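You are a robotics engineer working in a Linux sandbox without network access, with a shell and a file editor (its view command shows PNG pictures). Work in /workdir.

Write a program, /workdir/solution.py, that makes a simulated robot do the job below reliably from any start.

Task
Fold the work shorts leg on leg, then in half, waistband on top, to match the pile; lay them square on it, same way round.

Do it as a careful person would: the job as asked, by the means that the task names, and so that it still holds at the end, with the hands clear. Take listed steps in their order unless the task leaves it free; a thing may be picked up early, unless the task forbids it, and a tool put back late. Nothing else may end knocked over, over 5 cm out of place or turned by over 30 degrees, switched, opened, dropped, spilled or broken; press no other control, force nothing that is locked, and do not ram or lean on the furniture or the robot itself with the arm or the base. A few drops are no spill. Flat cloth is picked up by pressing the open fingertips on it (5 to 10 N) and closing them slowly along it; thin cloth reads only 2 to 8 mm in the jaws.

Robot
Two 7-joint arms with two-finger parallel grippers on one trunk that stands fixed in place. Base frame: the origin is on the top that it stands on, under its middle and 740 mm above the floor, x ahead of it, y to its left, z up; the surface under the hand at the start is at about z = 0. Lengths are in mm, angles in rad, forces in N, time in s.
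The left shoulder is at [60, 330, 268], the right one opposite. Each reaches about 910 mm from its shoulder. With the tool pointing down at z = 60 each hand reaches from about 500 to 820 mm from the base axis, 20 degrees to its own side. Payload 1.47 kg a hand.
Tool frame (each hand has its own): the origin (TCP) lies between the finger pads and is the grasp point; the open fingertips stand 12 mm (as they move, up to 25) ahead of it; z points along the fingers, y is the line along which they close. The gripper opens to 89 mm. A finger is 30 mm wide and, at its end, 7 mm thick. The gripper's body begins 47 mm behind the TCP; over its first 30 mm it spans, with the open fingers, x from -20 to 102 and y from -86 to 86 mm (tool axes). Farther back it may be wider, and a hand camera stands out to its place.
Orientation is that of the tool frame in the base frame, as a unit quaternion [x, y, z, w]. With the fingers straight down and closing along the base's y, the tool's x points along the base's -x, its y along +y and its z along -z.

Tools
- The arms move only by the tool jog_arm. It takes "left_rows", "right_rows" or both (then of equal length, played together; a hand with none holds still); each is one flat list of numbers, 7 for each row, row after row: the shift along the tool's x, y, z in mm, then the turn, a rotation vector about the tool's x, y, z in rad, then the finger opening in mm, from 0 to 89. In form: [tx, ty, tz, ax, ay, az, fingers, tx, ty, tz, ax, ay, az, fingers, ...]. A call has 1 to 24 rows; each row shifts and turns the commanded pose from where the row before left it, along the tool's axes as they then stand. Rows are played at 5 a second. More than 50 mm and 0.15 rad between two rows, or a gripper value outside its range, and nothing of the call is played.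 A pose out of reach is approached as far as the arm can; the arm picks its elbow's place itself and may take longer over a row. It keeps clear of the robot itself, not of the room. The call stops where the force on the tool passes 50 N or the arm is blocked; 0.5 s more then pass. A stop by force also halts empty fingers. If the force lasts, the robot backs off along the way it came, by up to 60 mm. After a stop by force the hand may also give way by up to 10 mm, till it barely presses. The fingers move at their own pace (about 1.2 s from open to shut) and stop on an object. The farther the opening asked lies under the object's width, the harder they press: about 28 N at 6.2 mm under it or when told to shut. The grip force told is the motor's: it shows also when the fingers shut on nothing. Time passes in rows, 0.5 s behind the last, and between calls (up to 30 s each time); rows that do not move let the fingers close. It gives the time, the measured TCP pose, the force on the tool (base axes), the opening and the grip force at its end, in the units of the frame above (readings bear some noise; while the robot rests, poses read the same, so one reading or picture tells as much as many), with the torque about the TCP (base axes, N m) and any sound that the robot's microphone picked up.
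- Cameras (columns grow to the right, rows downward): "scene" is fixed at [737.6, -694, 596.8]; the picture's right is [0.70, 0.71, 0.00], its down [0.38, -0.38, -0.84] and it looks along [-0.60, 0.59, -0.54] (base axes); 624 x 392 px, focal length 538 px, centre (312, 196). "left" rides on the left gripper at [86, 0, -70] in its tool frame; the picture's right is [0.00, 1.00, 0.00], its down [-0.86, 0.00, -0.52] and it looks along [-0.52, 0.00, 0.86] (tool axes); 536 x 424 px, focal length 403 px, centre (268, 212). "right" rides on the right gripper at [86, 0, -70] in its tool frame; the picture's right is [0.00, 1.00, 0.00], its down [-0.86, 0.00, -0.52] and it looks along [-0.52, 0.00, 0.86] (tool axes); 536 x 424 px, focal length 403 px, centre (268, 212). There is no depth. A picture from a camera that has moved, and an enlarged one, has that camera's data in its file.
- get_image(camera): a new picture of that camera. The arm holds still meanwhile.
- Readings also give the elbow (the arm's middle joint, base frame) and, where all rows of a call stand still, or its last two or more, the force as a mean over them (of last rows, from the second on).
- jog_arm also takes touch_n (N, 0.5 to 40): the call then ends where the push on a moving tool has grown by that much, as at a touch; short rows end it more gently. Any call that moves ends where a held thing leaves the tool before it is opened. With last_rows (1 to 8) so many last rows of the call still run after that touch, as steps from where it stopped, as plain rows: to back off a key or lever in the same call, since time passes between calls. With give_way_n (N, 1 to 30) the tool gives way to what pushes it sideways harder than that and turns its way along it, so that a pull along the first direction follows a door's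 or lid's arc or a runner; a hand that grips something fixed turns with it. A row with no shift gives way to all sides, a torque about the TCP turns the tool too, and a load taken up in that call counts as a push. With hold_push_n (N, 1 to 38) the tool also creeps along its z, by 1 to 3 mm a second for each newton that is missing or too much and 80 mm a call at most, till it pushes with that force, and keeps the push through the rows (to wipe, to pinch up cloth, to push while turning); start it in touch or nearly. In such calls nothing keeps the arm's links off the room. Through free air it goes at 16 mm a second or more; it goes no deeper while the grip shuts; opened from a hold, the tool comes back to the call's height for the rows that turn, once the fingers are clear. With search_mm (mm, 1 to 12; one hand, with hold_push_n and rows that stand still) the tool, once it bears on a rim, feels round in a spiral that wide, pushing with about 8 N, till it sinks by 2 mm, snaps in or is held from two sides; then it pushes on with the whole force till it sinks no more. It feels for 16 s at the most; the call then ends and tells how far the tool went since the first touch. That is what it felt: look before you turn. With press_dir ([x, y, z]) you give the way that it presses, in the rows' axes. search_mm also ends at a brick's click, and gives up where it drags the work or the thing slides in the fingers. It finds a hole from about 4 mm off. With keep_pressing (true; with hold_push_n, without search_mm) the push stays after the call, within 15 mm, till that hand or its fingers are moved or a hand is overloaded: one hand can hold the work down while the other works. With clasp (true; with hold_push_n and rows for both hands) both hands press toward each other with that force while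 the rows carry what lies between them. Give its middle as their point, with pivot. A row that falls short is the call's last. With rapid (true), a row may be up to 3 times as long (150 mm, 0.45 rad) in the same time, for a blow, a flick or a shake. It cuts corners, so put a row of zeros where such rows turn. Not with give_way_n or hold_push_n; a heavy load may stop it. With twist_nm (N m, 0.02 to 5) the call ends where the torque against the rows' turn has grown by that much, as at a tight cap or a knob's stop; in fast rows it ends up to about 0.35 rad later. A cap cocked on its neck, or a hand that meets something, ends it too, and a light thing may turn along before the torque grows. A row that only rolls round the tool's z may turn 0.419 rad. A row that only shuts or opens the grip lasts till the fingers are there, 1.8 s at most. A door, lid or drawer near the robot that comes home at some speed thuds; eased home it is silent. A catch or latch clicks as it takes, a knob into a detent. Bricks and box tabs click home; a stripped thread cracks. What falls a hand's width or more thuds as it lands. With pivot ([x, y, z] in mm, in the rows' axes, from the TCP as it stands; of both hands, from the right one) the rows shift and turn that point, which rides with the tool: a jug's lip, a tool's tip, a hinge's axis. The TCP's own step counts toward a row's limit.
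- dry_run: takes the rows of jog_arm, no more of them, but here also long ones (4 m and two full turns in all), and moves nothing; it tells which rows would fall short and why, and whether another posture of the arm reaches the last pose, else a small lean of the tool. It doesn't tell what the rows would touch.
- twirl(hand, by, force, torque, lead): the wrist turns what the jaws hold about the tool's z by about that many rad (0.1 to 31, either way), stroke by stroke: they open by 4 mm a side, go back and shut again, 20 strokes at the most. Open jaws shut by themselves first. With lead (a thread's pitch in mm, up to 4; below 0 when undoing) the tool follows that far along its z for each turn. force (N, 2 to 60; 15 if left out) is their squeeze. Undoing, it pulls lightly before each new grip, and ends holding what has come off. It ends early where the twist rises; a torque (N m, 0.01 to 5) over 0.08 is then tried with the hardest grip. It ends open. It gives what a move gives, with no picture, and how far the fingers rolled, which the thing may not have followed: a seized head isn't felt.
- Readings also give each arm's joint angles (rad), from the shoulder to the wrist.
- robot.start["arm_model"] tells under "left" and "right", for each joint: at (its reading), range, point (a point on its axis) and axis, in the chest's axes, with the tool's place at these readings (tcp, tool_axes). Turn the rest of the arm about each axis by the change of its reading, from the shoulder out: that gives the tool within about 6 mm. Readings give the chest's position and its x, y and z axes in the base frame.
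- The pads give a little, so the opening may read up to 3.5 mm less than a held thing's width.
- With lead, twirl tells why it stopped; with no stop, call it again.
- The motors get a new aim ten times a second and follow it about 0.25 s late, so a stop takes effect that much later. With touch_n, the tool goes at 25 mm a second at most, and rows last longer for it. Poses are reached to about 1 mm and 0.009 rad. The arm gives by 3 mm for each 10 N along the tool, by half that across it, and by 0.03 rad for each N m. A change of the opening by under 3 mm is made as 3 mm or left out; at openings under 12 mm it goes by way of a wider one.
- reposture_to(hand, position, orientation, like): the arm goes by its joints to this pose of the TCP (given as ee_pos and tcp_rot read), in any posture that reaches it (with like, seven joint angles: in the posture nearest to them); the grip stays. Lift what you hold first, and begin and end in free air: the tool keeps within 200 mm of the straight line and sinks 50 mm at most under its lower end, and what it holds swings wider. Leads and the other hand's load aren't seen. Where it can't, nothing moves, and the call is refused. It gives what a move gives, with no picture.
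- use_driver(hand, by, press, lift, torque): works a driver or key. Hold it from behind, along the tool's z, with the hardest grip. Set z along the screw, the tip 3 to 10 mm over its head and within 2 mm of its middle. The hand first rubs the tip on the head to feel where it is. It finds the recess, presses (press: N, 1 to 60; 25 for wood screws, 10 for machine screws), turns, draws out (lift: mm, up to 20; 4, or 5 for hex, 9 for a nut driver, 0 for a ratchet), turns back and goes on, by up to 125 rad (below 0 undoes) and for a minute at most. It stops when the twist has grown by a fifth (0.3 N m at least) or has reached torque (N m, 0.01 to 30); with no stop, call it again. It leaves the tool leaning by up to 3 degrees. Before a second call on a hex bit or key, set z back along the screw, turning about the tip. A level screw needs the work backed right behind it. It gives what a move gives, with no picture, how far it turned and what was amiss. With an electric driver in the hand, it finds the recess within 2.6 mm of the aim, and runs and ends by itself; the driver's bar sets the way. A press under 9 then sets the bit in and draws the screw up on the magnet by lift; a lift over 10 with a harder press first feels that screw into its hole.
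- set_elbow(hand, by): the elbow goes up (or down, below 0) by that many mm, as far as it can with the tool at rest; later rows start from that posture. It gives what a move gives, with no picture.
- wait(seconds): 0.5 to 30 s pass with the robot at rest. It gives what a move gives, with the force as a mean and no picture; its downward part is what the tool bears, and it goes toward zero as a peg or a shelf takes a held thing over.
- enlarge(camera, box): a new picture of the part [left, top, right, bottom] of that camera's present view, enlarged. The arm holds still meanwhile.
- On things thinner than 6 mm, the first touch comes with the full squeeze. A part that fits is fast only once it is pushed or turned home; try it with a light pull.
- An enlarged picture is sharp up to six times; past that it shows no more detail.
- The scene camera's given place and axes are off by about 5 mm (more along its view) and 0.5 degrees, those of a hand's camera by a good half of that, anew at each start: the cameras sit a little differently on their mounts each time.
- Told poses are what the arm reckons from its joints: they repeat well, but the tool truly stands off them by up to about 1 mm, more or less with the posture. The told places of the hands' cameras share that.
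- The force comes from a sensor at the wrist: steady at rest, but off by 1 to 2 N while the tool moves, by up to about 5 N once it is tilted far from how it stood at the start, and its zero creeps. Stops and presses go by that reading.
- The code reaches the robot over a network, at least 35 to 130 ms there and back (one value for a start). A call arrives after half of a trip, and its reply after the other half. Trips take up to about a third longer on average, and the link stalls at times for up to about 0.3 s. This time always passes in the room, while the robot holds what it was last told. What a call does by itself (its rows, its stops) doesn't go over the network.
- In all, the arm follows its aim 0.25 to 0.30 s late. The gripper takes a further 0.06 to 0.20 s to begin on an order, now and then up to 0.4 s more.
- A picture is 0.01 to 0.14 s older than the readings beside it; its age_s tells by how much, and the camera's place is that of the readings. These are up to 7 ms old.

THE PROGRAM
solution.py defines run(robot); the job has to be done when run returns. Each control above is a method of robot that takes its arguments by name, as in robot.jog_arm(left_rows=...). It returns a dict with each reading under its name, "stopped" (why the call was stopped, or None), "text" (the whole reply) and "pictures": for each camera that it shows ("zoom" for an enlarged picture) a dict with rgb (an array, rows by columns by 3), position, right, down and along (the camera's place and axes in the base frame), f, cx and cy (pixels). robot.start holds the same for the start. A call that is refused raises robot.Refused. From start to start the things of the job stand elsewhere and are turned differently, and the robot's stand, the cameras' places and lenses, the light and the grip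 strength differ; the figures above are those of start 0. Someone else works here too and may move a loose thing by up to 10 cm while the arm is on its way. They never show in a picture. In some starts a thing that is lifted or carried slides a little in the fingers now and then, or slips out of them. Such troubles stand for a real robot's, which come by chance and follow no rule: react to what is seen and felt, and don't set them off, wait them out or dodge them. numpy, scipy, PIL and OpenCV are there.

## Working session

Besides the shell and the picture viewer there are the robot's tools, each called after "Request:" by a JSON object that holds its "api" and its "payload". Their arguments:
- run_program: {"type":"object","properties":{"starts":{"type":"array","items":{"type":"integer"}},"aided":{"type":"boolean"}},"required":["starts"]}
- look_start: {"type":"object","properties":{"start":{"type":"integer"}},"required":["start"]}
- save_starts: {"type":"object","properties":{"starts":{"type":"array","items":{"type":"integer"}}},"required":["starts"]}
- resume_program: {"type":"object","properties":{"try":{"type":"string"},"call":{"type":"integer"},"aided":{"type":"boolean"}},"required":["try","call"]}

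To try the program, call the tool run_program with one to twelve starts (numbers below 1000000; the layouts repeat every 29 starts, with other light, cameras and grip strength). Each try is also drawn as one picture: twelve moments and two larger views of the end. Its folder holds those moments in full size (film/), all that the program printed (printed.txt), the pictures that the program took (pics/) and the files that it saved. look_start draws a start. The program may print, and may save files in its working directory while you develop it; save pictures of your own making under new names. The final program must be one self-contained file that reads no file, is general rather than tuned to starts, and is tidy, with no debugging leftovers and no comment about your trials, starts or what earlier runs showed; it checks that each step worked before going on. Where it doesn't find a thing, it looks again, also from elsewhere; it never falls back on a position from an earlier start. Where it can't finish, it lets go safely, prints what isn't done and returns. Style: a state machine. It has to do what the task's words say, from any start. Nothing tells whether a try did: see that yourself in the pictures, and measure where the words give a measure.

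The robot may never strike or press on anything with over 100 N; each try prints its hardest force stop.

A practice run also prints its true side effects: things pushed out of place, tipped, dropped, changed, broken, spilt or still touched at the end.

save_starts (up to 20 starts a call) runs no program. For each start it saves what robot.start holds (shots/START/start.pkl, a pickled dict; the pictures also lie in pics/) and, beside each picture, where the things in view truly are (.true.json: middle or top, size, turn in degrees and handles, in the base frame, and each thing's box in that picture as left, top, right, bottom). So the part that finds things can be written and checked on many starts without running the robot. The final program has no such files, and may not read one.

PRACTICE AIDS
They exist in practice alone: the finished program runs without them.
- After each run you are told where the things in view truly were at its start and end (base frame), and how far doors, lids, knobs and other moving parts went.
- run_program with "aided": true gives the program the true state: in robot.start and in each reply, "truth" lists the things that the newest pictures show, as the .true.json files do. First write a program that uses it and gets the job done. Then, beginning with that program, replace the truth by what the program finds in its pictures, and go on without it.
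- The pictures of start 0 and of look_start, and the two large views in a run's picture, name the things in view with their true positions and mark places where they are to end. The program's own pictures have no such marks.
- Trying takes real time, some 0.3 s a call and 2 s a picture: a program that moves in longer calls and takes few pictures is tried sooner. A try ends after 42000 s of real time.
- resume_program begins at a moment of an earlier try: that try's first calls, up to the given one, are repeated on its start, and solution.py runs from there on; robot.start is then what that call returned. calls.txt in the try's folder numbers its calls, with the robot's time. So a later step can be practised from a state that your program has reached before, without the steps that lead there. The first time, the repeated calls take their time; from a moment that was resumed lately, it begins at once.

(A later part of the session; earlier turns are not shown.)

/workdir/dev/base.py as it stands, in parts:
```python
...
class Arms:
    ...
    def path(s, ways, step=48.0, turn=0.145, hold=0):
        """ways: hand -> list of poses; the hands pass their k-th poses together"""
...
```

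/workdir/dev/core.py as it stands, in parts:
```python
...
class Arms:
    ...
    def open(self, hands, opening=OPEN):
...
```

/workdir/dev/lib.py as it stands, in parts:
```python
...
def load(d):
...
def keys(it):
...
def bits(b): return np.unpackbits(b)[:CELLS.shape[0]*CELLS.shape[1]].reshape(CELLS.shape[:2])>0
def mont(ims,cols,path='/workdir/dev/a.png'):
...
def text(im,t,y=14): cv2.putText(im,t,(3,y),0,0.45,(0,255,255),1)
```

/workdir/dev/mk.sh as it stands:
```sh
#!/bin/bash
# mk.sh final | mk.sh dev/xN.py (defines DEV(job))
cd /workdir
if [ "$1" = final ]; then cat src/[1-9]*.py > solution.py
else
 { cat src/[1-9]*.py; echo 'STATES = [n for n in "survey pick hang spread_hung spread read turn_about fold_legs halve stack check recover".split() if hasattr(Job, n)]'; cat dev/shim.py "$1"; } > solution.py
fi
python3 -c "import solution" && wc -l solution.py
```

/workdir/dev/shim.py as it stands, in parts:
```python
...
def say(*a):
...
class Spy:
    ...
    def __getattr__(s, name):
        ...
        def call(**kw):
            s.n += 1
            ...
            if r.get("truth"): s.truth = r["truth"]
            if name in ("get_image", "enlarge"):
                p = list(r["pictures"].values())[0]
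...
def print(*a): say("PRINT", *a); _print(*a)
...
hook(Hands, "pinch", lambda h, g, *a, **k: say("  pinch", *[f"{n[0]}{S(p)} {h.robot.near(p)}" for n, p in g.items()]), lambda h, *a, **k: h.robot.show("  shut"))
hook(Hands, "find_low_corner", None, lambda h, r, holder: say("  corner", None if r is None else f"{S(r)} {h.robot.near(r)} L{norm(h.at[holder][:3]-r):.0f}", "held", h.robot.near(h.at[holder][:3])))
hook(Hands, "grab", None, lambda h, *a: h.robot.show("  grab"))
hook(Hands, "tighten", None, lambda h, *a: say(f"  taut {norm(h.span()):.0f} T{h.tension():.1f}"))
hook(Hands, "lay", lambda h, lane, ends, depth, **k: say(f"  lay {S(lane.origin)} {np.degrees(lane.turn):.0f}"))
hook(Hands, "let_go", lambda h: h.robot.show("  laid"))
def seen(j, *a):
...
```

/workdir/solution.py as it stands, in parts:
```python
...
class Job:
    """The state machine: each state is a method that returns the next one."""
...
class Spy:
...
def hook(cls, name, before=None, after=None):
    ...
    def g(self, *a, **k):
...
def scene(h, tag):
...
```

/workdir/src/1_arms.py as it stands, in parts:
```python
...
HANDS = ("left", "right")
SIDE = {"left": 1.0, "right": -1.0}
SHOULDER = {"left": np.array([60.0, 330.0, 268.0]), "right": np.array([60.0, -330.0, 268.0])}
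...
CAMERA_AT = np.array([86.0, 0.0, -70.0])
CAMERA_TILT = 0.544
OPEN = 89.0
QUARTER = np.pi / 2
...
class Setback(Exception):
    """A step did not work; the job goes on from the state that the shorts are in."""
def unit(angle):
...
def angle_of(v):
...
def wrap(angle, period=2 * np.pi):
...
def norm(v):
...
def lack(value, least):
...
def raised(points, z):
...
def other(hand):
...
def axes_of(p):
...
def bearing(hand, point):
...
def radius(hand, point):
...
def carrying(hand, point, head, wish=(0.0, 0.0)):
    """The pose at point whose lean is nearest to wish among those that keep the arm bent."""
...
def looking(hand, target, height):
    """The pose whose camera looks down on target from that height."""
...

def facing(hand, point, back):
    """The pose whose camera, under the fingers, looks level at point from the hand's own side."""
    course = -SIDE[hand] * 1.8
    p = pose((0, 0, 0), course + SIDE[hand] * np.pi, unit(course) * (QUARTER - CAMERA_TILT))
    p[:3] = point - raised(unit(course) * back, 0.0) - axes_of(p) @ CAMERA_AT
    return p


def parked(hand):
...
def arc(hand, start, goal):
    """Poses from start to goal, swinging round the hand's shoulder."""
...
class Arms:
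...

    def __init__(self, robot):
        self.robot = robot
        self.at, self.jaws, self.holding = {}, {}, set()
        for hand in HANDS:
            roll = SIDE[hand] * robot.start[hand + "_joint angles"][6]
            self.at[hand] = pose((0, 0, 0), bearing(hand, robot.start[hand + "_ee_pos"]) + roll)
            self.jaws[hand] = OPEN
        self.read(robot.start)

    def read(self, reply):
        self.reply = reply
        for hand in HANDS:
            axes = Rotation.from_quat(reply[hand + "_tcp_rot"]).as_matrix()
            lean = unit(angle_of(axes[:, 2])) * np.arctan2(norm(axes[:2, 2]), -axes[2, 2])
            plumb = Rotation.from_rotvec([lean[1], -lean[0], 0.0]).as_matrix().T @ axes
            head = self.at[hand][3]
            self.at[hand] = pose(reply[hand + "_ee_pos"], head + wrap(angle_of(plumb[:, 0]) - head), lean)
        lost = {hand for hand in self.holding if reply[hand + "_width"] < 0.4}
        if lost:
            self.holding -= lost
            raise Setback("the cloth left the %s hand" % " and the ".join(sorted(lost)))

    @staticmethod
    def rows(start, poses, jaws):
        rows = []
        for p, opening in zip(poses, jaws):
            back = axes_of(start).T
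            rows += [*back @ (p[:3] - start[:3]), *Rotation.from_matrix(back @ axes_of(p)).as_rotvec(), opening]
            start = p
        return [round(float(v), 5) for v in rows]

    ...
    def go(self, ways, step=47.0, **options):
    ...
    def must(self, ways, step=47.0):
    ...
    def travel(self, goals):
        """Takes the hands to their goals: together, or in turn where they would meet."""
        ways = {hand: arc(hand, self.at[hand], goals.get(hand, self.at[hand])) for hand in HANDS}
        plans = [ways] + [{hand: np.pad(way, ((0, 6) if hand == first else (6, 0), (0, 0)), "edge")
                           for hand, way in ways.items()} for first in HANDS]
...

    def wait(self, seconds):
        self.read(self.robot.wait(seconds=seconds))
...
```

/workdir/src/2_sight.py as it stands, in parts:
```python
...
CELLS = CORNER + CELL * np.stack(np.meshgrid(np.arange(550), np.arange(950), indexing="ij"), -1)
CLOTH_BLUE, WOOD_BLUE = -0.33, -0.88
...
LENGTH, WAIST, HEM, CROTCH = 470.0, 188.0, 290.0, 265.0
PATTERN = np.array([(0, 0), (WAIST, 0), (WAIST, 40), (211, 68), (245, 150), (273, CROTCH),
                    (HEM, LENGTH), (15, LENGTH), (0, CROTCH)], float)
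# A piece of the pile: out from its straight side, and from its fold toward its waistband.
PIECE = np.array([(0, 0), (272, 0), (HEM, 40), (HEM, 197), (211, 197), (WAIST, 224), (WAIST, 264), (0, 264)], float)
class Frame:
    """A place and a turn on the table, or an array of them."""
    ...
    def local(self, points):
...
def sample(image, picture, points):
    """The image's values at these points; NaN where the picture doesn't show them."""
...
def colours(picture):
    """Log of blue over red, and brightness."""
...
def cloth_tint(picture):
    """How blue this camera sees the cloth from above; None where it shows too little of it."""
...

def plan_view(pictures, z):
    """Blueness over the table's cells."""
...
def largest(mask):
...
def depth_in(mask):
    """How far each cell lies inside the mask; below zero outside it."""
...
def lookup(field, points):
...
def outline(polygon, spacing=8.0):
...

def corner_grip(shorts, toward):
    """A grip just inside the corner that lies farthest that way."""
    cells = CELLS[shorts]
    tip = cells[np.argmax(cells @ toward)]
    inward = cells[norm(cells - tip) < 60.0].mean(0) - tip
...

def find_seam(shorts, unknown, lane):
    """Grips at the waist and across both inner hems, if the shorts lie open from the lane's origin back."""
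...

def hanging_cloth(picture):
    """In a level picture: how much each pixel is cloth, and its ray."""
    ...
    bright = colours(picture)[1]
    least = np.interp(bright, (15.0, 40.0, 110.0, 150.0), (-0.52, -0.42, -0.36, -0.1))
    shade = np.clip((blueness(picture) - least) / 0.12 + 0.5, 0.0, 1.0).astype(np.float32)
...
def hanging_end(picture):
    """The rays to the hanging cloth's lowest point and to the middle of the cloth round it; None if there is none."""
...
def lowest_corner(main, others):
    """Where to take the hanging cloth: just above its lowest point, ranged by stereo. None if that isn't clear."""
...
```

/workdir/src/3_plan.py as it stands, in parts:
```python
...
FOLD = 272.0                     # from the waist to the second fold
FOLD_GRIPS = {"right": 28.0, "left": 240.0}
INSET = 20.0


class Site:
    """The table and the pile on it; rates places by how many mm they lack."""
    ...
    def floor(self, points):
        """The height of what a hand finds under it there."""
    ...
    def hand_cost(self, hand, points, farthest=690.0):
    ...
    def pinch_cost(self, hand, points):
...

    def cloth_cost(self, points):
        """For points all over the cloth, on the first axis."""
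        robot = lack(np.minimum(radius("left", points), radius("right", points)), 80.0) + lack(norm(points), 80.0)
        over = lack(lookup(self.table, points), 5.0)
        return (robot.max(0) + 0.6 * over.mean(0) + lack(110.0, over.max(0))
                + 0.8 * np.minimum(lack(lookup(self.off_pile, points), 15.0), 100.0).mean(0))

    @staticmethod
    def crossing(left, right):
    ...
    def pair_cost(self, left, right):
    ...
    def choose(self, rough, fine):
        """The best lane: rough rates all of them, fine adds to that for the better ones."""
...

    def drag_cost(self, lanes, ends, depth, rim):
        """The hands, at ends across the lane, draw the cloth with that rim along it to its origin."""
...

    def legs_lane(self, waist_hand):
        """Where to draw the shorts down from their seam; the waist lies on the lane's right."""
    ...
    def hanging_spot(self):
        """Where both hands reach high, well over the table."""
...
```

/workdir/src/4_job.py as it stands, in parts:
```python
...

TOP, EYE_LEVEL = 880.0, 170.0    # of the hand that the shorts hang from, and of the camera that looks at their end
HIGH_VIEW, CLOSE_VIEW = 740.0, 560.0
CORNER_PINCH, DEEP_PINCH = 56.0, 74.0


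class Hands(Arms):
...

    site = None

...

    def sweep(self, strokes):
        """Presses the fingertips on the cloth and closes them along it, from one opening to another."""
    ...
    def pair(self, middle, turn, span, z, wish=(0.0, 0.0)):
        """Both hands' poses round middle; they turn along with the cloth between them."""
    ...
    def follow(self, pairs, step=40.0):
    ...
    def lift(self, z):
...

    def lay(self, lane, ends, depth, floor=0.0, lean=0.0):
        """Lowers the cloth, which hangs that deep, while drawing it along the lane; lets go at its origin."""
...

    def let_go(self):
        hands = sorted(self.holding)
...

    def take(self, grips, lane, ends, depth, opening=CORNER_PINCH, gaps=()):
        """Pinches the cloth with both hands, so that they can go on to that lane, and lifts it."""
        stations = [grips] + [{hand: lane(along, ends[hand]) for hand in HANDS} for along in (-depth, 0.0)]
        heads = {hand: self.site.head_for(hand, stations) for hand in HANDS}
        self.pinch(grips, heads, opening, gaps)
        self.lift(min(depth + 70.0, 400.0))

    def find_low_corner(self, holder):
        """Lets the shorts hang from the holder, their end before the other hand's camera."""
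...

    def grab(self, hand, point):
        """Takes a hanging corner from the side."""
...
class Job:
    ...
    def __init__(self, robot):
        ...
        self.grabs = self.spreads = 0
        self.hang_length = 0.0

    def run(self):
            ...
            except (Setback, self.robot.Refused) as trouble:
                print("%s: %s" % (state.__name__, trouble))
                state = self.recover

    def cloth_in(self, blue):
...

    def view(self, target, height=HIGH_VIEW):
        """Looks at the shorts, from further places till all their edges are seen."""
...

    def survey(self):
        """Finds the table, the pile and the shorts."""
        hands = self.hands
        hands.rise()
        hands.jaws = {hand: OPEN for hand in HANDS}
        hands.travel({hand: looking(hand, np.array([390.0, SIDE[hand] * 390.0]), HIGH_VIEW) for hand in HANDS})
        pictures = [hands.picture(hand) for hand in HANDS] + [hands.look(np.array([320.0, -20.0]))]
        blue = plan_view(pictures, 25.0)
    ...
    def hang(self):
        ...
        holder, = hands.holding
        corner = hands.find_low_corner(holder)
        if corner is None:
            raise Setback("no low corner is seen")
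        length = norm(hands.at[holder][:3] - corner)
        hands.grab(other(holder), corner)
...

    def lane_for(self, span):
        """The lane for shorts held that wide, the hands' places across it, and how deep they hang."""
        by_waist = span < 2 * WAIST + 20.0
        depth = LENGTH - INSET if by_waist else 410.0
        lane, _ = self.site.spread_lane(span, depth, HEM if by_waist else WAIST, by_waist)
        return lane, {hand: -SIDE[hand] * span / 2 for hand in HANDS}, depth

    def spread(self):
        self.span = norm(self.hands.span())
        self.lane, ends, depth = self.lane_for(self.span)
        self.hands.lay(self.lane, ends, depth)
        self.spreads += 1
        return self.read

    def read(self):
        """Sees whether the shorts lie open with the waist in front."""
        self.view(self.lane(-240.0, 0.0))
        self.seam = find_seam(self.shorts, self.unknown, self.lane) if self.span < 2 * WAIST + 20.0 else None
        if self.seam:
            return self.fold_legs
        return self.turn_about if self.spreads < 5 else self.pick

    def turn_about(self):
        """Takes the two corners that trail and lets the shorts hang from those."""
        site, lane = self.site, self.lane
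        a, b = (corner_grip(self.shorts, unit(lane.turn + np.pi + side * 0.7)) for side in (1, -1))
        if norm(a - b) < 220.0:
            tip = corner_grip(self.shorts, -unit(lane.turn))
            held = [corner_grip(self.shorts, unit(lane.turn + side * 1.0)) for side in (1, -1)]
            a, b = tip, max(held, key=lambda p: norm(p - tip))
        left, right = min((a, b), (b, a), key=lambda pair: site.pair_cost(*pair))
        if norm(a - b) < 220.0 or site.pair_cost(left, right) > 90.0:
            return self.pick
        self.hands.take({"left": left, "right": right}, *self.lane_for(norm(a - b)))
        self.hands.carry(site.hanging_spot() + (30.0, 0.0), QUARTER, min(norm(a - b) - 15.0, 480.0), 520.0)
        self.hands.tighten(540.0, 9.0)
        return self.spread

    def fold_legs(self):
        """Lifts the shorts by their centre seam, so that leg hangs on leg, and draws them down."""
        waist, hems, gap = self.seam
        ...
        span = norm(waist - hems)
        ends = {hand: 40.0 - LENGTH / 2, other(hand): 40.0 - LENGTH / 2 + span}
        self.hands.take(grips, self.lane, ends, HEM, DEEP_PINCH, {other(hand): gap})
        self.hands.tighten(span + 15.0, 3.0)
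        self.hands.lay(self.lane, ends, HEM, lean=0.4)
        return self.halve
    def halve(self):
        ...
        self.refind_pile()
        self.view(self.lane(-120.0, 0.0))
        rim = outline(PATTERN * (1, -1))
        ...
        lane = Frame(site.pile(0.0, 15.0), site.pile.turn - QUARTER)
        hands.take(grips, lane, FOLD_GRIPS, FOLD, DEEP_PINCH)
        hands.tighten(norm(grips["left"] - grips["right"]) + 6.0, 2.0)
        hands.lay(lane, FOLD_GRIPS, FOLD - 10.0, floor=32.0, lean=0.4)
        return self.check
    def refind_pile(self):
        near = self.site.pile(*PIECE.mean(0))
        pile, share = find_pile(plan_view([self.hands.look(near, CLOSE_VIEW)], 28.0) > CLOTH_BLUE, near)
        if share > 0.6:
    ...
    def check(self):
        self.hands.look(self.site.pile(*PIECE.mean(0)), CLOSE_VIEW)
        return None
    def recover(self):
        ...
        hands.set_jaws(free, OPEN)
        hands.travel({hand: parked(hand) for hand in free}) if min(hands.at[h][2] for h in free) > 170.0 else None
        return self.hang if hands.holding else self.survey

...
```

View /workdir/dev/a.png

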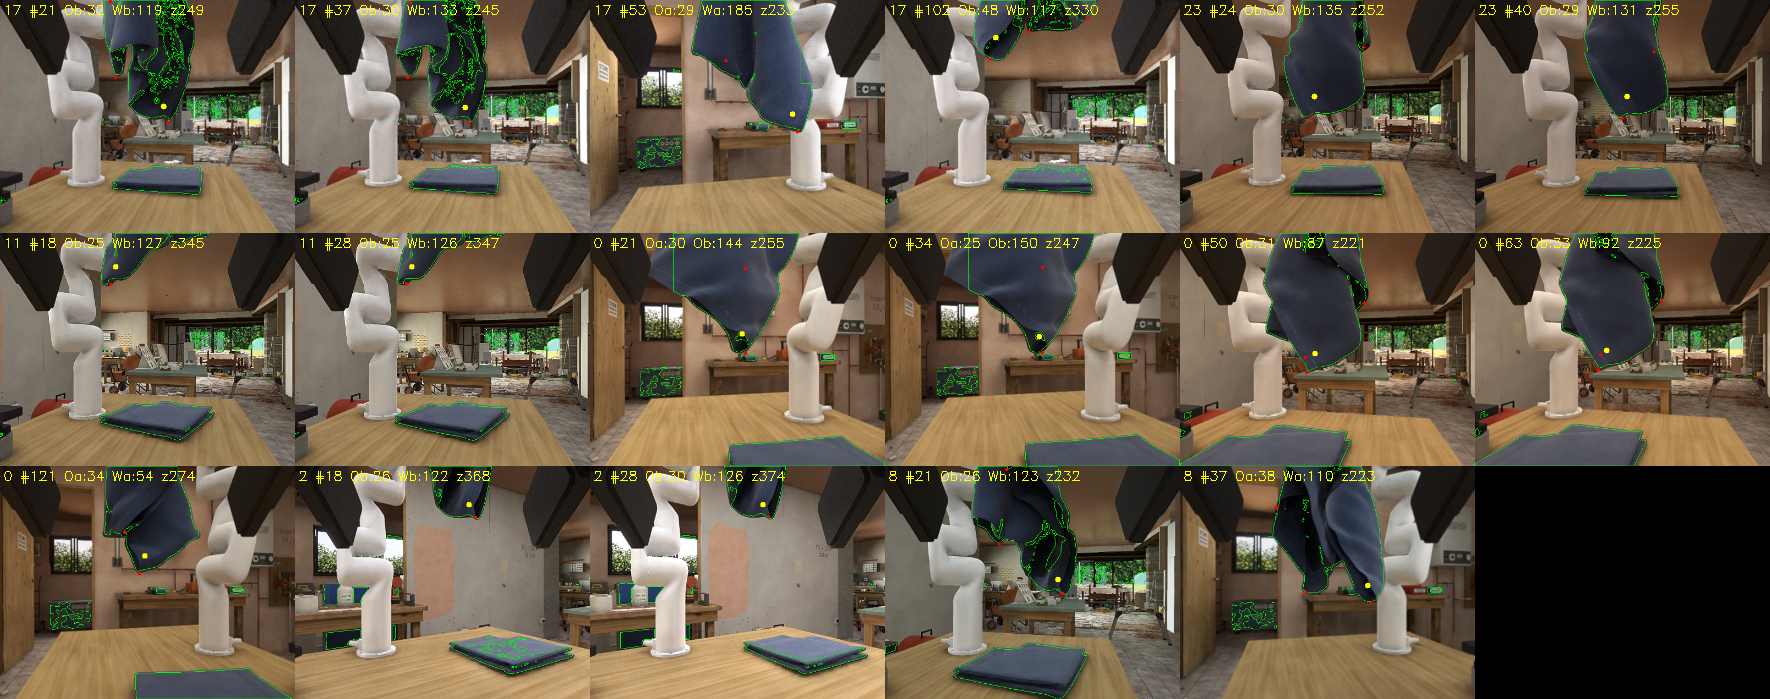

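```bash
cd /workdir; python3 - <<'E'
p='src/2_sight.py'; s=open(p).read()
s=s.replace("(-0.52, -0.42, -0.36, -0.1)","(-0.58, -0.44, -0.36, -0.1)")
s=s.replace('''def plan_view(pictures, z):''','''def view_margin(p, points):
    """How far, as a slope, the points stay inside the free part of the picture from the hand's pose p."""
    d = (raised(points, 0.0) - p[:3]) @ axes_of(p) - CAMERA_AT
    sin, cos = np.sin(CAMERA_TILT), np.cos(CAMERA_TILT)
    depth = d @ (-sin, 0.0, cos)
    across, down = abs(d[:, 1]) / depth, d @ (-cos, 0.0, -sin) / depth
    return np.minimum.reduce([0.64 - across, 0.5 - abs(down), np.maximum(0.15 - down, 0.29 - across)]).min()


def plan_view(pictures, z):''')
s=s.replace('''def corner_grip(shorts, toward):
    """A grip just inside the corner that lies farthest that way."""
    cells = CELLS[shorts]
''','''def corner_grip(shorts, toward):
    """A grip just inside the corner that lies farthest that way."""
    cells = CELLS[shorts]
''')
i=s.index('def find_seam'); j=s.index('def hanging_cloth')
s=s[:i]+'''def seam_line(pictures, seam):
    """Where the dark centre seam meets the waistband, across the frame at the crotch; None if it isn't clear."""
    down = np.arange(-195.0, -30.0, 2.0)
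    ends, starts = np.meshgrid(np.arange(-70.0, 70.0, 1.0), np.arange(-16.0, 17.0, 1.0))
    out = starts.reshape(-1, 1) + (ends - starts).reshape(-1, 1) * down / (40.0 - CROTCH)
    points = raised(seam(np.broadcast_to(down, out.shape), out), 8.0)
    values = []
    for picture in pictures:
        bright = np.log(colours(picture)[1])
        groove = cv2.GaussianBlur(bright, (0, 0), 2.0) - bright
        values.append(np.nan_to_num(np.clip(sample(groove, picture, points), -0.04, 0.04)).mean(1))
    score = np.max(values, 0)
    return ends.ravel()[np.argmax(score)] if score.max() > max(0.008, 4.0 * score.std()) else None


def find_seam(pictures, shorts, unknown, lane):
    """Grips at the waist and across both inner hems, and the gap there, if the shorts lie open along the lane."""
    slits = (depth_in(depth_in(shorts) > -65.0) > 65.0) & ~shorts & ~unknown
    along, across = np.moveaxis(lane.local(CELLS), -1, 0)
    slit = CELLS[largest(slits & (abs(across) < 110.0) & (along < -170.0))]
    if len(slit) < 150:
        return None
    far = norm(slit - lane.origin)
    crotch, mouth = slit[far < far.min() + 12.0].mean(0), slit[far > far.max() - 40.0].mean(0)
    seam = Frame(crotch, angle_of(mouth - lane.origin))
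    down, out = seam.local(CELLS[shorts]).T
    middle = seam_line(pictures, seam)
    if middle is None:
        band = out[down < down.min() + 50.0]
        if abs(np.ptp(band) - 2 * WAIST) > 30.0:
            return None
        middle = (band.min() + band.max()) / 2
    top = down[abs(out - middle) < 25.0].min(initial=0.0)
    hems = [down[(side * out > 30.0) & (side * out < 90.0)].max(initial=0.0) for side in (1, -1)]
    if not (-CROTCH - 70.0 < top < -CROTCH + 45.0 and min(hems) - top > LENGTH - 45.0 and np.ptp(hems) < 45.0):
        return None
    slit = seam.local(slit)
    for inset in (30.0, 42.0, 55.0, 70.0):
        gap = slit[abs(slit[:, 0] - min(hems) + inset) < 6.0, 1]
        if len(gap) and np.ptp(gap) < 58.0:
            return seam(top + SEAM_INSET, middle), seam(min(hems) - inset, gap.mean()), np.ptp(gap)
    return None


'''+s[j:]
s=s.replace('''# A piece of the pile''','''SEAM_INSET = 40.0
# A piece of the pile''')
open(p,'w').write(s)

p='src/1_arms.py'; s=open(p).read()
s=s.replace('''def facing(hand, point, back):
    """The pose whose camera, under the fingers, looks level at point from the hand's own side."""
    course = -SIDE[hand] * 1.8
''','''def facing(hand, point, back, swing=0.0):
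    """The pose whose camera, under the fingers, looks level at point from the hand's own side."""
    course = -SIDE[hand] * (1.8 + swing)
''')
s=s.replace('''    def wait(self, seconds):''','''    def unwind(self, hand):
        """Parks a free hand by its joints if its shoulder has twisted far round."""
        joints = self.reply[hand + "_joint angles"]
        if abs(joints[0] + SIDE[hand] * bearing(hand, self.at[hand])) > 1.4 and self.at[hand][2] > 110.0:
            p = parked(hand)
            like = [-SIDE[hand] * bearing(hand, p), -0.4, 0.0, 2.1, 0.0, 1.4, SIDE[hand] * (p[3] - bearing(hand, p))]
            reply = self.robot.reposture_to(hand=hand, position=p[:3].tolist(), like=[float(v) for v in like],
                                            orientation=Rotation.from_matrix(axes_of(p)).as_quat().tolist())
            self.at[hand] = p
            self.read(reply)

    def wait(self, seconds):''')
s=s.replace('''        ways = {hand: arc(hand, self.at[hand], goals.get(hand, self.at[hand])) for hand in HANDS}
''','''        for hand in set(goals) - self.holding:
            self.unwind(hand)
        ways = {hand: arc(hand, self.at[hand], goals.get(hand, self.at[hand])) for hand in HANDS}
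''')
open(p,'w').write(s)

p='src/3_plan.py'; s=open(p).read()
i=s.index('    def cloth_cost'); j=s.index('    @staticmethod\n    def crossing')
s=s[:i]+'''    def cloth_cost(self, points):
        """For points all over the cloth, on the first axis."""
        robot = lack(np.minimum(radius("left", points), radius("right", points)), 80.0) + lack(norm(points), 80.0)
        over = lack(lookup(self.table, points), 5.0)
        return (robot.max(0) + 0.6 * over.mean(0) + lack(110.0, over.max(0))
                + 2.5 * np.minimum(lack(lookup(self.off_pile, points), 20.0), 100.0).mean(0))

'''+s[j:]
i=s.index('    def drag_cost'); j=s.index('    def legs_lane')
s=s[:i]+'''    def drag_cost(self, lanes, ends, run, rim):
        """The hands, at ends across the lane, draw the cloth with that rim along it to its origin."""
        points = np.vstack([rim, (rim[::2] + rim.mean(0)) / 2])
        cost = self.cloth_cost(lanes(points[:, :1], points[:, 1:]))
        for hand, across in ends.items():
            end, start = lanes(0.0, across), lanes(-run, across)
            cost += (self.hand_cost(hand, end, 740.0) + self.hand_cost(hand, start, 760.0)
                     + self.hand_cost(hand, (start + end) / 2, 760.0)
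                     + lack(lookup(self.table, end), 30.0) + 0.1 * self.floor(end))
        return cost

    def spread_lane(self, span, by_waist):
        """Where to draw the shorts down from two corners; the left hand goes on the lane's right."""
        ends = {hand: -SIDE[hand] * span / 2 for hand in HANDS}
        run, depth, half = (WAIST_RUN, LENGTH - INSET, HEM) if by_waist else (HEM_RUN, HEM_RUN - 20.0, WAIST + 15.0)
        rim = outline(np.array([(0, -span / 2), (0, span / 2), (-depth, half), (-depth, -half)]), 90.0)

        def next_grips(lanes):
            if by_waist:
                return lanes(INSET - SEAM_INSET, 0.0), lanes(INSET - depth, 0.0)
            return lanes(INSET - depth, INSET - half), lanes(INSET - depth, half - INSET)

        def rough(lanes):
            a, b = next_grips(lanes)
            either = [self.pinch_cost("left", p) + self.pinch_cost("right", q) for p, q in ((a, b), (b, a))]
            in_view = lack(lookup(self.off_pile, lanes(-CROTCH - 40.0, 0.0)), 60.0) + lack(lookup(self.off_pile, b), 60.0)
            return self.drag_cost(lanes, ends, run, rim) + 1.5 * np.minimum(*either) + in_view

        def fine(lanes):
            a, b = next_grips(lanes)
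            return (sum(self.crossing(*(lanes(along, ends[hand]) for hand in HANDS)) for along in (0.0, -run))
                    + np.minimum(self.pair_cost(a, b), self.pair_cost(b, a)) + 8.0 * abs(wrap(lanes.turn - np.pi)))

        return self.choose(rough, fine)

'''+s[j:]
s=s.replace("INSET = 20.0\n","INSET = 22.0\nHEM_RUN, WAIST_RUN = 360.0, 465.0    # how far the hands draw the shorts along the table\n")
open(p,'w').write(s)

p='src/4_job.py'; s=open(p).read()
s=s.replace('''TOP, EYE_LEVEL = 880.0, 170.0    # of the hand that the shorts hang from, and of the camera that looks at their end''','''TOP = 880.0                      # the height of the hand that the shorts hang from''')
i=s.index('    site = None'); j=s.index('    def sweep(')
s=s[:i]+'''    def __init__(self, robot):
        super().__init__(robot)
        self.site = None
        self.tints = {hand: 0.43 for hand in HANDS}

    def picture(self, hand):
        picture = dict(self.robot.get_image(camera=hand)["pictures"][hand])
        picture.update({key: np.array(picture[key], float) for key in ("position", "right", "down", "along")})
        picture["tint"] = self.tints[hand] = cloth_tint(picture) or self.tints[hand]
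        return picture

    def rise(self):
        low = [hand for hand in HANDS if self.at[hand][2] < 170.0]
        if low:
            self.go({hand: [carrying(hand, raised(self.at[hand], 200.0), self.at[hand][3])] for hand in low})

    def look(self, points, height=HIGH_VIEW):
        """A picture from above that shows these points."""
        points = np.atleast_2d(points)
        shifts = np.stack(np.meshgrid(*[np.arange(-120.0, 121.0, 40.0)] * 2), -1).reshape(-1, 2)
        views = [(hand, looking(hand, points.mean(0) + shift, height), shift) for hand in HANDS for shift in shifts
                 if abs(bearing(hand, points.mean(0) + shift)) < 1.5]
        hand, p, _ = max(views, key=lambda v: min(view_margin(v[1], points), 0.07) - 1e-4 * norm(v[2])
                         - 0.3 * (norm(v[1][4:]) - CAMERA_TILT) - 2e-5 * radius(v[0], v[1]))
        self.rise()
        self.jaws = {side: OPEN for side in HANDS}
        self.travel({hand: p, other(hand): parked(other(hand))})
        return self.picture(hand)

'''+s[j:]
i=s.index('    def lay(self'); j=s.index('    def let_go')
s=s[:i]+'''    def lay(self, lane, ends, hang, run, floor=0.0, lean=0.0):
        """Lowers the cloth, which hangs that deep, while drawing it run mm along the lane; lets go at its origin."""
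        at = {hand: lane(0.0, ends[hand]) for hand in HANDS}
        middle, turn, span = (at["left"] + at["right"]) / 2, course(at), norm(self.span())
        low = max(floor, *(self.site.floor(p) for p in at.values())) + 34.0
        back, z = -unit(lane.turn), floor + hang

        def station(behind, height):
            wish = back * lean * np.clip(1.0 - behind / 200.0, 0.0, 1.0)
            return self.pair(middle + back * behind, turn, span, height, wish)

        self.carry(middle + back * (run + 15.0), turn, span, z + 65.0)
        self.wait(0.6)
        slope = np.linspace((run - 90.0, z - 50.0), (40.0, max(z - run + 65.0, low + 35.0)), 5)
        self.follow([station(run, z)] + [station(*s) for s in slope] + [station(30.0, low + 25.0)], 25.0)
        self.follow([station(12.0, low + 3.0), station(0.0, low)], 10.0)
        self.let_go()

'''+s[j:]
i=s.index('    def find_low_corner'); j=s.index('    def grab(')
s=s[:i]+'''    def find_low_corner(self, holder, swing):
        """Lets the shorts hang from the holder, and looks at their end from the side with the other hand."""
        taker, spot = other(holder), self.site.hanging_spot()
        head = bearing(holder, spot)
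        self.jaws[taker] = OPEN
        if self.at[holder][2] < 400.0:
            self.must({holder: [carrying(holder, raised(self.at[holder], 420.0), self.at[holder][3])]})
        self.travel({holder: carrying(holder, raised(spot - 30.0 * unit(head), TOP), head),
                     taker: facing(taker, raised(spot, 250.0), 420.0, swing)})
        self.wait(1.0)
        pictures = [self.picture(taker)]
        end = hanging_end(pictures[0])
        aim = pictures[0]["position"] + 420.0 * end[0] if end else raised(spot, 420.0)
        for side in (1.0, -1.0):
            point = raised(aim + side * 35.0 * pictures[0]["right"], np.clip(aim[2], 170.0, 420.0) + side * 20.0)
            self.must({taker: [facing(taker, point, 400.0, swing)]})
            pictures.append(self.picture(taker))
        corners = [lowest_corner(main, [p for p in pictures if p is not main]) for main in pictures[:0:-1]]
        corners = [c for c in corners if c is not None and norm(c[:2] - spot) < 230.0]
        if not corners or norm(corners[0] - corners[-1]) > 35.0 and abs(corners[0][2] - corners[-1][2]) > 20.0:
            raise Setback("no low corner is seen")
        return corners[0]

'''+s[j:]
i=s.index('    def view(self'); j=s.index('    def survey(')
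s=s[:i]+'''    def view(self, points, height=HIGH_VIEW):
        """Looks at the shorts round these points, from further places till their edges there are seen."""
        wanted = np.any([norm(CELLS - point) < 70.0 for point in points], 0)
        blue, self.pictures = np.full(CELLS.shape[:2], np.nan), []
        for _ in range(3):
            self.pictures.append(self.hands.look(points, height))
            blue = np.where(np.isnan(blue), plan_view(self.pictures[-1:], 8.0), blue)
            self.cloth_in(blue)
            hidden = largest(ndimage.binary_dilation(self.shorts, iterations=2) & np.isnan(blue) & wanted)
            if hidden.sum() < 20:
                break
            points = CELLS[hidden][::10]
        if not self.shorts.any():
            raise Setback("the shorts are not where they were laid")

'''+s[j:]
s=s.replace("hands.look(np.array([320.0, -20.0]))","hands.look(np.array([(90.0, 0.0), (560.0, 0.0)]))")
s=s.replace('''        corner = hands.find_low_corner(holder)
        if corner is None:
            raise Setback("no low corner is seen")
''','''        corner = hands.find_low_corner(holder, (0.0, -0.3, 0.2)[self.setbacks["hang"] % 3])
''')
s=s.replace('''                print("%s: %s" % (state.__name__, trouble))
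''','''                print("%s: %s" % (state.__name__, trouble))
                self.setbacks[state.__name__] += 1
''').replace("        self.hang_length = 0.0\n","        self.hang_length = self.span = 0.0\n        self.pictures, self.setbacks = [], Counter()\n")
i=s.index('    def lane_for'); j=s.index('    def fold_legs')
s=s[:i]+'''    def lane_for(self, span):
        """The lane for shorts held that wide, the hands' places across it, how deep they hang and the hands' run."""
        by_waist = span < WAIST_HOLD
        lane, _ = self.site.spread_lane(span, by_waist)
        ends = {hand: -SIDE[hand] * span / 2 for hand in HANDS}
        return (lane, ends, LENGTH - INSET, WAIST_RUN) if by_waist else (lane, ends, 440.0, HEM_RUN)

    def spread(self):
        self.span = norm(self.hands.span())
        self.lane, *way = self.lane_for(self.span)
        self.hands.lay(self.lane, *way)
        self.spreads += 1
        return self.read

    def read(self):
        """Sees whether the shorts lie open with the waist in front."""
        if self.span < WAIST_HOLD:
            self.view(self.lane([25, 25, 25, -250, -460, -460], [-190, 0, 190, 0, -90, 90]))
            self.seam = find_seam(self.pictures, self.shorts, self.unknown, self.lane)
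            if self.seam:
                return self.fold_legs
            self.view(self.lane([-450, -450, -300, -300], [-290, 290, -290, 290]))
        else:
            self.view(self.lane([-400, -400, -280, -280, -450, 0], [-200, 200, -230, 230, 0, 0]))
        return self.turn_about if self.spreads < 5 else self.pick

    def turn_about(self):
        """Takes the two corners that trail and lets the shorts hang from those."""
        site, lane = self.site, self.lane
        shorts = self.shorts & (site.table > 0.0)
        a, b = (corner_grip(shorts, unit(lane.turn + np.pi + side * 0.7)) for side in (1, -1))
        if norm(a - b) < 240.0:
            self.view(lane([0, 0], [-self.span / 2, self.span / 2]))
            held = [corner_grip(self.shorts, unit(lane.turn + side * 1.0)) for side in (1, -1)]
            a = corner_grip(shorts, -unit(lane.turn))
            b = max(held, key=lambda p: norm(p - a))
        elif norm(a - b) < WAIST_HOLD:
            # The pads are to cover the side seams, which hold front and back together.
            out = (a - b) / norm(a - b)
            a, b = a + 8.0 * out + 6.0 * unit(lane.turn), b - 8.0 * out + 6.0 * unit(lane.turn)
        left, right = min((a, b), (b, a), key=lambda pair: site.pair_cost(*pair))
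        if norm(a - b) < 240.0 or site.pair_cost(left, right) > 110.0:
            return self.pick
        lane, ends, hang, run = self.lane_for(norm(a - b))
        self.hands.take({"left": left, "right": right}, lane, ends, hang, run)
        self.hands.carry(site.hanging_spot() + (30.0, 0.0), QUARTER, min(norm(a - b) - 15.0, 480.0), 530.0)
        self.hands.tighten(540.0, 9.0)
        return self.spread

'''+s[j:]
s=s.replace("def take(self, grips, lane, ends, depth, opening","def take(self, grips, lane, ends, hang, run, opening").replace("for along in (-depth, 0.0)]","for along in (-run, 0.0)]").replace("self.lift(min(depth + 70.0, 400.0))","self.lift(min(hang + 70.0, 400.0))")
s=s.replace("self.lane, ends, HEM, DEEP_PINCH","self.lane, ends, HEM, HEM + 15.0, DEEP_PINCH").replace("self.lane, ends, HEM, lean","self.lane, ends, HEM, HEM + 15.0, lean")
s=s.replace("FOLD_GRIPS, FOLD, DEEP_PINCH","FOLD_GRIPS, FOLD, FOLD, DEEP_PINCH").replace("FOLD_GRIPS, FOLD - 10.0, floor","FOLD_GRIPS, FOLD - 10.0, FOLD + 5.0, floor")
s=s.replace("{hand: 40.0 - LENGTH / 2, other(hand): 40.0 - LENGTH / 2 + span}","{hand: SEAM_INSET - LENGTH / 2, other(hand): SEAM_INSET - LENGTH / 2 + span}")
s=s.replace("self.view(self.lane(-120.0, 0.0))","self.view(self.lane(15.0 - PATTERN[:, 0], PATTERN[:, 1] - LENGTH / 2))")
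s=s.replace("self.hands.look(near, CLOSE_VIEW)","self.hands.look(self.site.pile(*PIECE.T), CLOSE_VIEW)").replace("self.hands.look(self.site.pile(*PIECE.mean(0)), CLOSE_VIEW)","self.hands.look(self.site.pile(*PIECE.T), CLOSE_VIEW)")
s=s.replace("CORNER_PINCH, DEEP_PINCH = 56.0, 74.0\n","CORNER_PINCH, DEEP_PINCH = 56.0, 74.0\nWAIST_HOLD = 2 * WAIST + 30.0    # hands nearer than this may hold the waistband\n")
s=s.replace('''        hands.travel({hand: parked(hand) for hand in free}) if min(hands.at[h][2] for h in free) > 170.0 else None
''','''        hands.rise()
        hands.travel({hand: parked(hand) for hand in free})
''')
open(p,'w').write(s)
p='dev/shim.py'; s=open(p).read()
s=s.replace("lambda h, r, holder: say(","lambda h, r, holder, *a: say(").replace("lambda h, lane, ends, depth, **k:","lambda h, lane, *a, **k:")
s=s.replace('''            if name in ("get_image", "enlarge"):''','''            if name == "reposture_to": say(" ! reposture", kw["hand"], s.n, np.round(r[kw["hand"] + "_joint angles"], 1).tolist())
            if name == "jog_arm":
                for h in HANDS:
                    q = r[h + "_joint angles"]; wound = abs(q[0] + SIDE[h] * bearing(h, r[h + "_ee_pos"])) > 1.4
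                    if wound and not s.__dict__.get("w" + h): say(" ! wound", h, s.n, S(r[h + "_ee_pos"]), np.round(q, 1).tolist())
                    s.__dict__["w" + h] = wound
            if name in ("get_image", "enlarge"):''')
open(p,'w').write(s)
E
cat > /tmp/t.py <<'E'
exec(open('/workdir/dev/lib.py').read())
for d,o,t,k in (('012_start17',(172,-30),np.pi,-1),('012_start27',(172,-30),np.pi,-1),('018_start0',(240,-220),np.radians(240),None)):
    L=load(d); its=[L[-1]] if k else [i for i in L if i['tag']=='read'][3:]
    ps=[i['pic'] for i in its]; blue=plan_view(ps[:1],8.)
    unk=np.isnan(blue)|(CELLS[...,1]>(265 if '17' in d else 205))
    sh=largest(ndimage.binary_opening((blue>CLOTH_BLUE)&~unk,iterations=2))
    K=keys(its[0]); mid=(K['Oa']+K['Ob'])[:2]/2; dr=mid-K['N'][:2]
    for off in (0,.1):
        seam=Frame(K['N'][:2]+dr/norm(dr)*265,angle_of(dr)+off); print(d,seam_line(ps,seam),seam.local(K['N'])[1].round())
    t0=time.time(); print(find_seam(ps,sh,unk,Frame(o,t)),time.time()-t0)
E
python3 /tmp/t.py
cat > dev/tplan.py <<'E'
exec(open('/workdir/dev/lib.py').read())
def px(p): return tuple(int(v) for v in ((1000-p[1])/4,(1000-p[0])/4))
def site_of(d):
    n=[i['notes'] for i in load(d) if 'table' in i.get('notes',{})][0]
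    return Site(bits(n['table']),Frame(*n['pile']))
if __name__=='__main__':
  ims=[]
  for d in sys.argv[1:]:
    S=site_of(d)
    im=np.full(CELLS.shape[:2]+(3,),60,np.uint8); im[S.table>0]=(120,170,200); im[S.off_pile<0]=(120,60,30)
    im=cv2.resize(im[::-1,::-1],None,fx=.5,fy=.5,interpolation=cv2.INTER_AREA)
    def poly(P,col): cv2.polylines(im,[np.array([px(p) for p in P])],True,col,1)
    for h in HANDS: cv2.circle(im,px(SHOULDER[h]),16,(255,255,255),-1)
    cv2.circle(im,px((0,0)),12,(0,0,0),-1); cv2.circle(im,px(S.hanging_spot()),4,(255,0,255),-1)
    o=[]
    L,c=S.spread_lane(540,False); poly([L(0,-270),L(0,270),L(-340,188),L(-340,-188)],(0,0,255)); o.append(c)
    L,c=S.spread_lane(355,True); poly(L(INSET-PATTERN[:,1],PATTERN[:,0]),(0,160,0)); poly(L(INSET-PATTERN[:,1],-PATTERN[:,0]),(0,160,0)); o.append(c)
    for h,col in (('left',(0,255,255)),('right',(255,255,0))):
        L,c=S.legs_lane(h); poly(L(-PATTERN[:,0],PATTERN[:,1]-LENGTH/2),col); o.append(c)
    im=im[60:,30:].copy(); text(im,f"{d[9:]}: "+" ".join(str(int(c)) for c in o)); ims.append(im)
  mont(ims,3)
E
python3 dev/tplan.py 018_start{17,23,11,0,2,8}
```

```text
012_start17 -4.0 -0.0
012_start17 18.0 26.0
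None 0.04756879806518555
012_start27 1.0 -0.0
012_start27 23.0 26.0
(array([165.94260586, -33.80070673]), array([537.21252402, -29.496617  ]), np.float64(54.0046003015614)) 0.045478105545043945
018_start0 10.0 -0.0
018_start0 33.0 26.0
None 0.06359505653381348
```

View /workdir/dev/a.png

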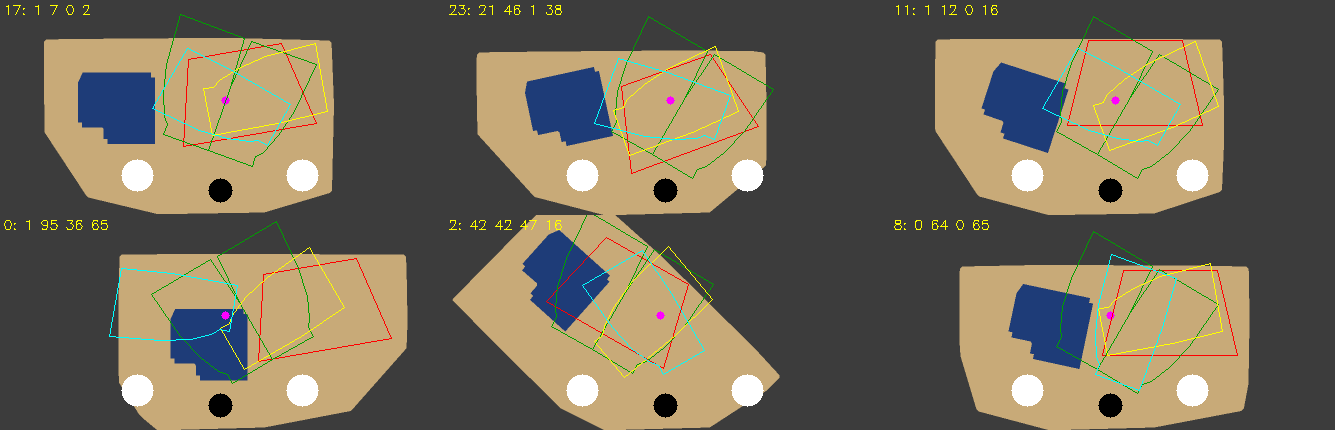

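```bash
cd /workdir; cat > dev/xall.py <<'E'
class Late(Exception): pass
def guard(j):
    if j.robot.last["clock"] - j.robot.start["clock"] > LIMIT: raise Late()
LIMIT = 290
for n in ("survey", "pick", "hang", "turn_about"): hook(Job, n, guard)
def DEV(job):
    try: job.run()
    except Late: say("LATE")
hook(Hands, "let_go", lambda h: scene(h, "down"))
E
dev/mk.sh dev/xall.py; python3 -m pyflakes solution.py 2>/dev/null | head; cat > /tmp/fake.py <<'E'
# smoke test with a fake robot that replays pictures
import sys,pickle,numpy as np; sys.path.insert(0,'/workdir')
import os; os.chdir('/tmp')
import solution as S
s=pickle.load(open('/workdir/shots/17/start.pkl','rb'))
j=S.Job(type('R',(),dict(start=s,Refused=KeyError))())
h=j.hands; h.travel=lambda g:print({k:np.round(v,1).tolist() for k,v in g.items()}); h.rise=lambda:0; h.picture=lambda x:0
L=S.Frame((180,-60),3.4)
import time
for P in (np.array([(90.,0),(560,0)]),L([25, 25, 25, -250, -460, -460], [-190, 0, 190, 0, -90, 90]),L([-400, -400, -280, -280, -450, 0], [-200, 200, -230, 230, 0, 0]),S.Frame((460,280),1.6)(*S.PIECE.T)):
    t=time.time(); h.look(P); print(time.time()-t)
E
python3 /tmp/fake.py
```

```text
1146 solution.py
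{'left': [264.0, 30.9, 635.6, -1.0, 0.3, -0.4], 'right': [250.0, -610.0, 330.0, -0.7, 0.0, 0.0]}
0.013713836669921875
{'right': [292.9, -42.4, 635.6, 0.9, 0.3, 0.4], 'left': [250.0, 610.0, 330.0, 0.7, 0.0, 0.0]}
0.014539957046508789
{'right': [402.9, -46.7, 635.6, 0.7, 0.4, 0.3], 'left': [250.0, 610.0, 330.0, 0.7, 0.0, 0.0]}
0.023450374603271484
{'left': [294.1, 449.1, 635.6, 0.5, 0.5, 0.2], 'right': [250.0, -610.0, 330.0, -0.7, 0.0, 0.0]}
0.051892995834350586
```

Request:
{"api": "run_program", "payload": {"starts": [17,23,11,27,8,2], "aided": true}}

```text
start 17: the program ran to its end; ended at 305 s after 141 calls; force stops 0; side effects: none; picture: runs/019_start17/film.png
truly, at the start (base frame, mm): blue work shorts middle [288.0, -98.0, 27.0], its own corners (two of the hem, then the upper outer ends) [[255.0, -51.0, 2.0], [230.0, -172.0, 1.0], [241.0, -116.0, 13.0], [202.0, -75.0, 1.0]], the middle of its top edge [230.0, -228.0, 34.0], 24% lying open; folded work shorts middle [317.0, 421.0, 24.0], turned 91.0 degrees; folded work shorts middle [336.0, 423.0, 8.0], turned 88.0 degrees
truly, at the end (base frame, mm): blue work shorts middle [313.0, -123.0, 10.0], its own corners (two of the hem, then the upper outer ends) [[165.0, 143.0, 8.0], [276.0, -429.0, 13.0], [523.0, -267.0, 2.0], [442.0, 91.0, 11.0]], the middle of its top edge [489.0, -80.0, 2.0], 60% lying open; folded work shorts middle [317.0, 421.0, 24.0], turned 91.0 degrees; folded work shorts middle [336.0, 423.0, 8.0], turned 88.0 degrees
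hang: the cloth left the left hand
hang: the cloth left the left hand
hang: the cloth left the left hand
hang: the cloth left the left hand

start 23: the program ran to its end; ended at 297 s after 132 calls; force stops 0; side effects: none; picture: runs/019_start23/film.png
truly, at the start (base frame, mm): blue work shorts middle [327.0, -39.0, 27.0], its own corners (two of the hem, then the upper outer ends) [[276.0, -11.0, 2.0], [307.0, -131.0, 1.0], [292.0, -76.0, 13.0], [239.0, -56.0, 1.0]], the middle of its top edge [331.0, -181.0, 33.0], 24% lying open; folded work shorts middle [301.0, 391.0, 24.0], turned 101.0 degrees; folded work shorts middle [318.0, 389.0, 8.0], turned 98.0 degrees
truly, at the end (base frame, mm): blue work shorts middle [312.0, 327.0, 41.0], its own corners (two of the hem, then the upper outer ends) [[231.0, 479.0, 36.0], [211.0, 315.0, 34.0], [162.0, 222.0, 11.0], [173.0, 397.0, 57.0]], the middle of its top edge [201.0, 208.0, 42.0], 34% lying open; folded work shorts middle [301.0, 391.0, 24.0], turned 101.0 degrees; folded work shorts middle [318.0, 389.0, 8.0], turned 98.0 degrees

start 11: the program ran to its end; ended at 304 s after 130 calls; force stops 0; side effects: none; picture: runs/019_start11/film.png
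truly, at the start (base frame, mm): blue work shorts middle [318.0, -52.0, 27.0], its own corners (two of the hem, then the upper outer ends) [[274.0, -16.0, 2.0], [283.0, -140.0, 1.0], [278.0, -83.0, 13.0], [230.0, -54.0, 1.0]], the middle of its top edge [297.0, -193.0, 34.0], 24% lying open; folded work shorts middle [321.0, 357.0, 24.0], turned 73.0 degrees; folded work shorts middle [331.0, 342.0, 8.0], turned 70.0 degrees
truly, at the end (base frame, mm): blue work shorts middle [356.0, -157.0, 8.0], its own corners (two of the hem, then the upper outer ends) [[290.0, 125.0, 1.0], [251.0, -435.0, 14.0], [551.0, -334.0, 1.0], [533.0, 39.0, 5.0]], the middle of its top edge [552.0, -150.0, 2.0], 65% lying open; folded work shorts middle [321.0, 357.0, 24.0], turned 73.0 degrees; folded work shorts middle [331.0, 342.0, 8.0], turned 70.0 degrees

start 27: the program ran to its end; ended at 366 s after 149 calls; force stops 0; side effects: none; picture: runs/019_start27/film.png
truly, at the start (base frame, mm): blue work shorts middle [375.0, -10.0, 27.0], its own corners (two of the hem, then the upper outer ends) [[350.0, 43.0, 2.0], [306.0, -75.0, 1.0], [326.0, -20.0, 13.0], [294.0, 27.0, 1.0]], the middle of its top edge [297.0, -129.0, 33.0], 24% lying open; folded work shorts middle [322.0, 342.0, 24.0], turned 98.0 degrees; folded work shorts middle [340.0, 341.0, 8.0], turned 95.0 degrees
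truly, at the end (base frame, mm): blue work shorts middle [343.0, 314.0, 43.0], its own corners (two of the hem, then the upper outer ends) [[265.0, 462.0, 39.0], [266.0, 442.0, 55.0], [178.0, 341.0, 24.0], [233.0, 329.0, 74.0]], the middle of its top edge [214.0, 170.0, 56.0], 30% lying open; folded work shorts middle [322.0, 342.0, 24.0], turned 98.0 degrees; folded work shorts middle [340.0, 341.0, 8.0], turned 95.0 degrees

start 8: the program ran to its end; ended at 317 s after 143 calls; force stops 0; side effects: none; picture: runs/019_start8/film.png
truly, at the start (base frame, mm): blue work shorts middle [309.0, -142.0, 27.0], its own corners (two of the hem, then the upper outer ends) [[283.0, -90.0, 1.0], [243.0, -208.0, 1.0], [261.0, -153.0, 13.0], [227.0, -109.0, 1.0]], the middle of its top edge [235.0, -263.0, 33.0], 24% lying open; folded work shorts middle [299.0, 250.0, 24.0], turned 82.0 degrees; folded work shorts middle [316.0, 241.0, 8.0], turned 80.0 degrees
truly, at the end (base frame, mm): blue work shorts middle [302.0, -178.0, 10.0], its own corners (two of the hem, then the upper outer ends) [[260.0, 44.0, 6.0], [216.0, -523.0, 31.0], [500.0, -327.0, 5.0], [414.0, 45.0, 1.0]], the middle of its top edge [482.0, -135.0, 1.0], 58% lying open
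hang: the cloth left the left hand

start 2: the program ran to its end; ended at 323 s after 146 calls; force stops 0; side effects: none; picture: runs/019_start2/film.png
truly, at the start (base frame, mm): blue work shorts middle [241.0, -52.0, 27.0], its own corners (two of the hem, then the upper outer ends) [[227.0, 4.0, 2.0], [160.0, -101.0, 1.0], [191.0, -52.0, 13.0], [169.0, 0.0, 1.0]], the middle of its top edge [139.0, -152.0, 33.0], 24% lying open; folded work shorts middle [500.0, 425.0, 24.0], turned 46.0 degrees; folded work shorts middle [515.0, 414.0, 8.0], turned 44.0 degrees
truly, at the end (base frame, mm): blue work shorts middle [358.0, 196.0, 13.0], its own corners (two of the hem, then the upper outer ends) [[667.0, 319.0, 1.0], [412.0, -148.0, 9.0], [154.0, 114.0, 15.0], [339.0, 415.0, 40.0]], the middle of its top edge [251.0, 269.0, 5.0], 80% lying open; folded work shorts middle [500.0, 425.0, 24.0], turned 46.0 degrees
spread_hung: a hand did not get to its place
hang: no low corner is seen
```

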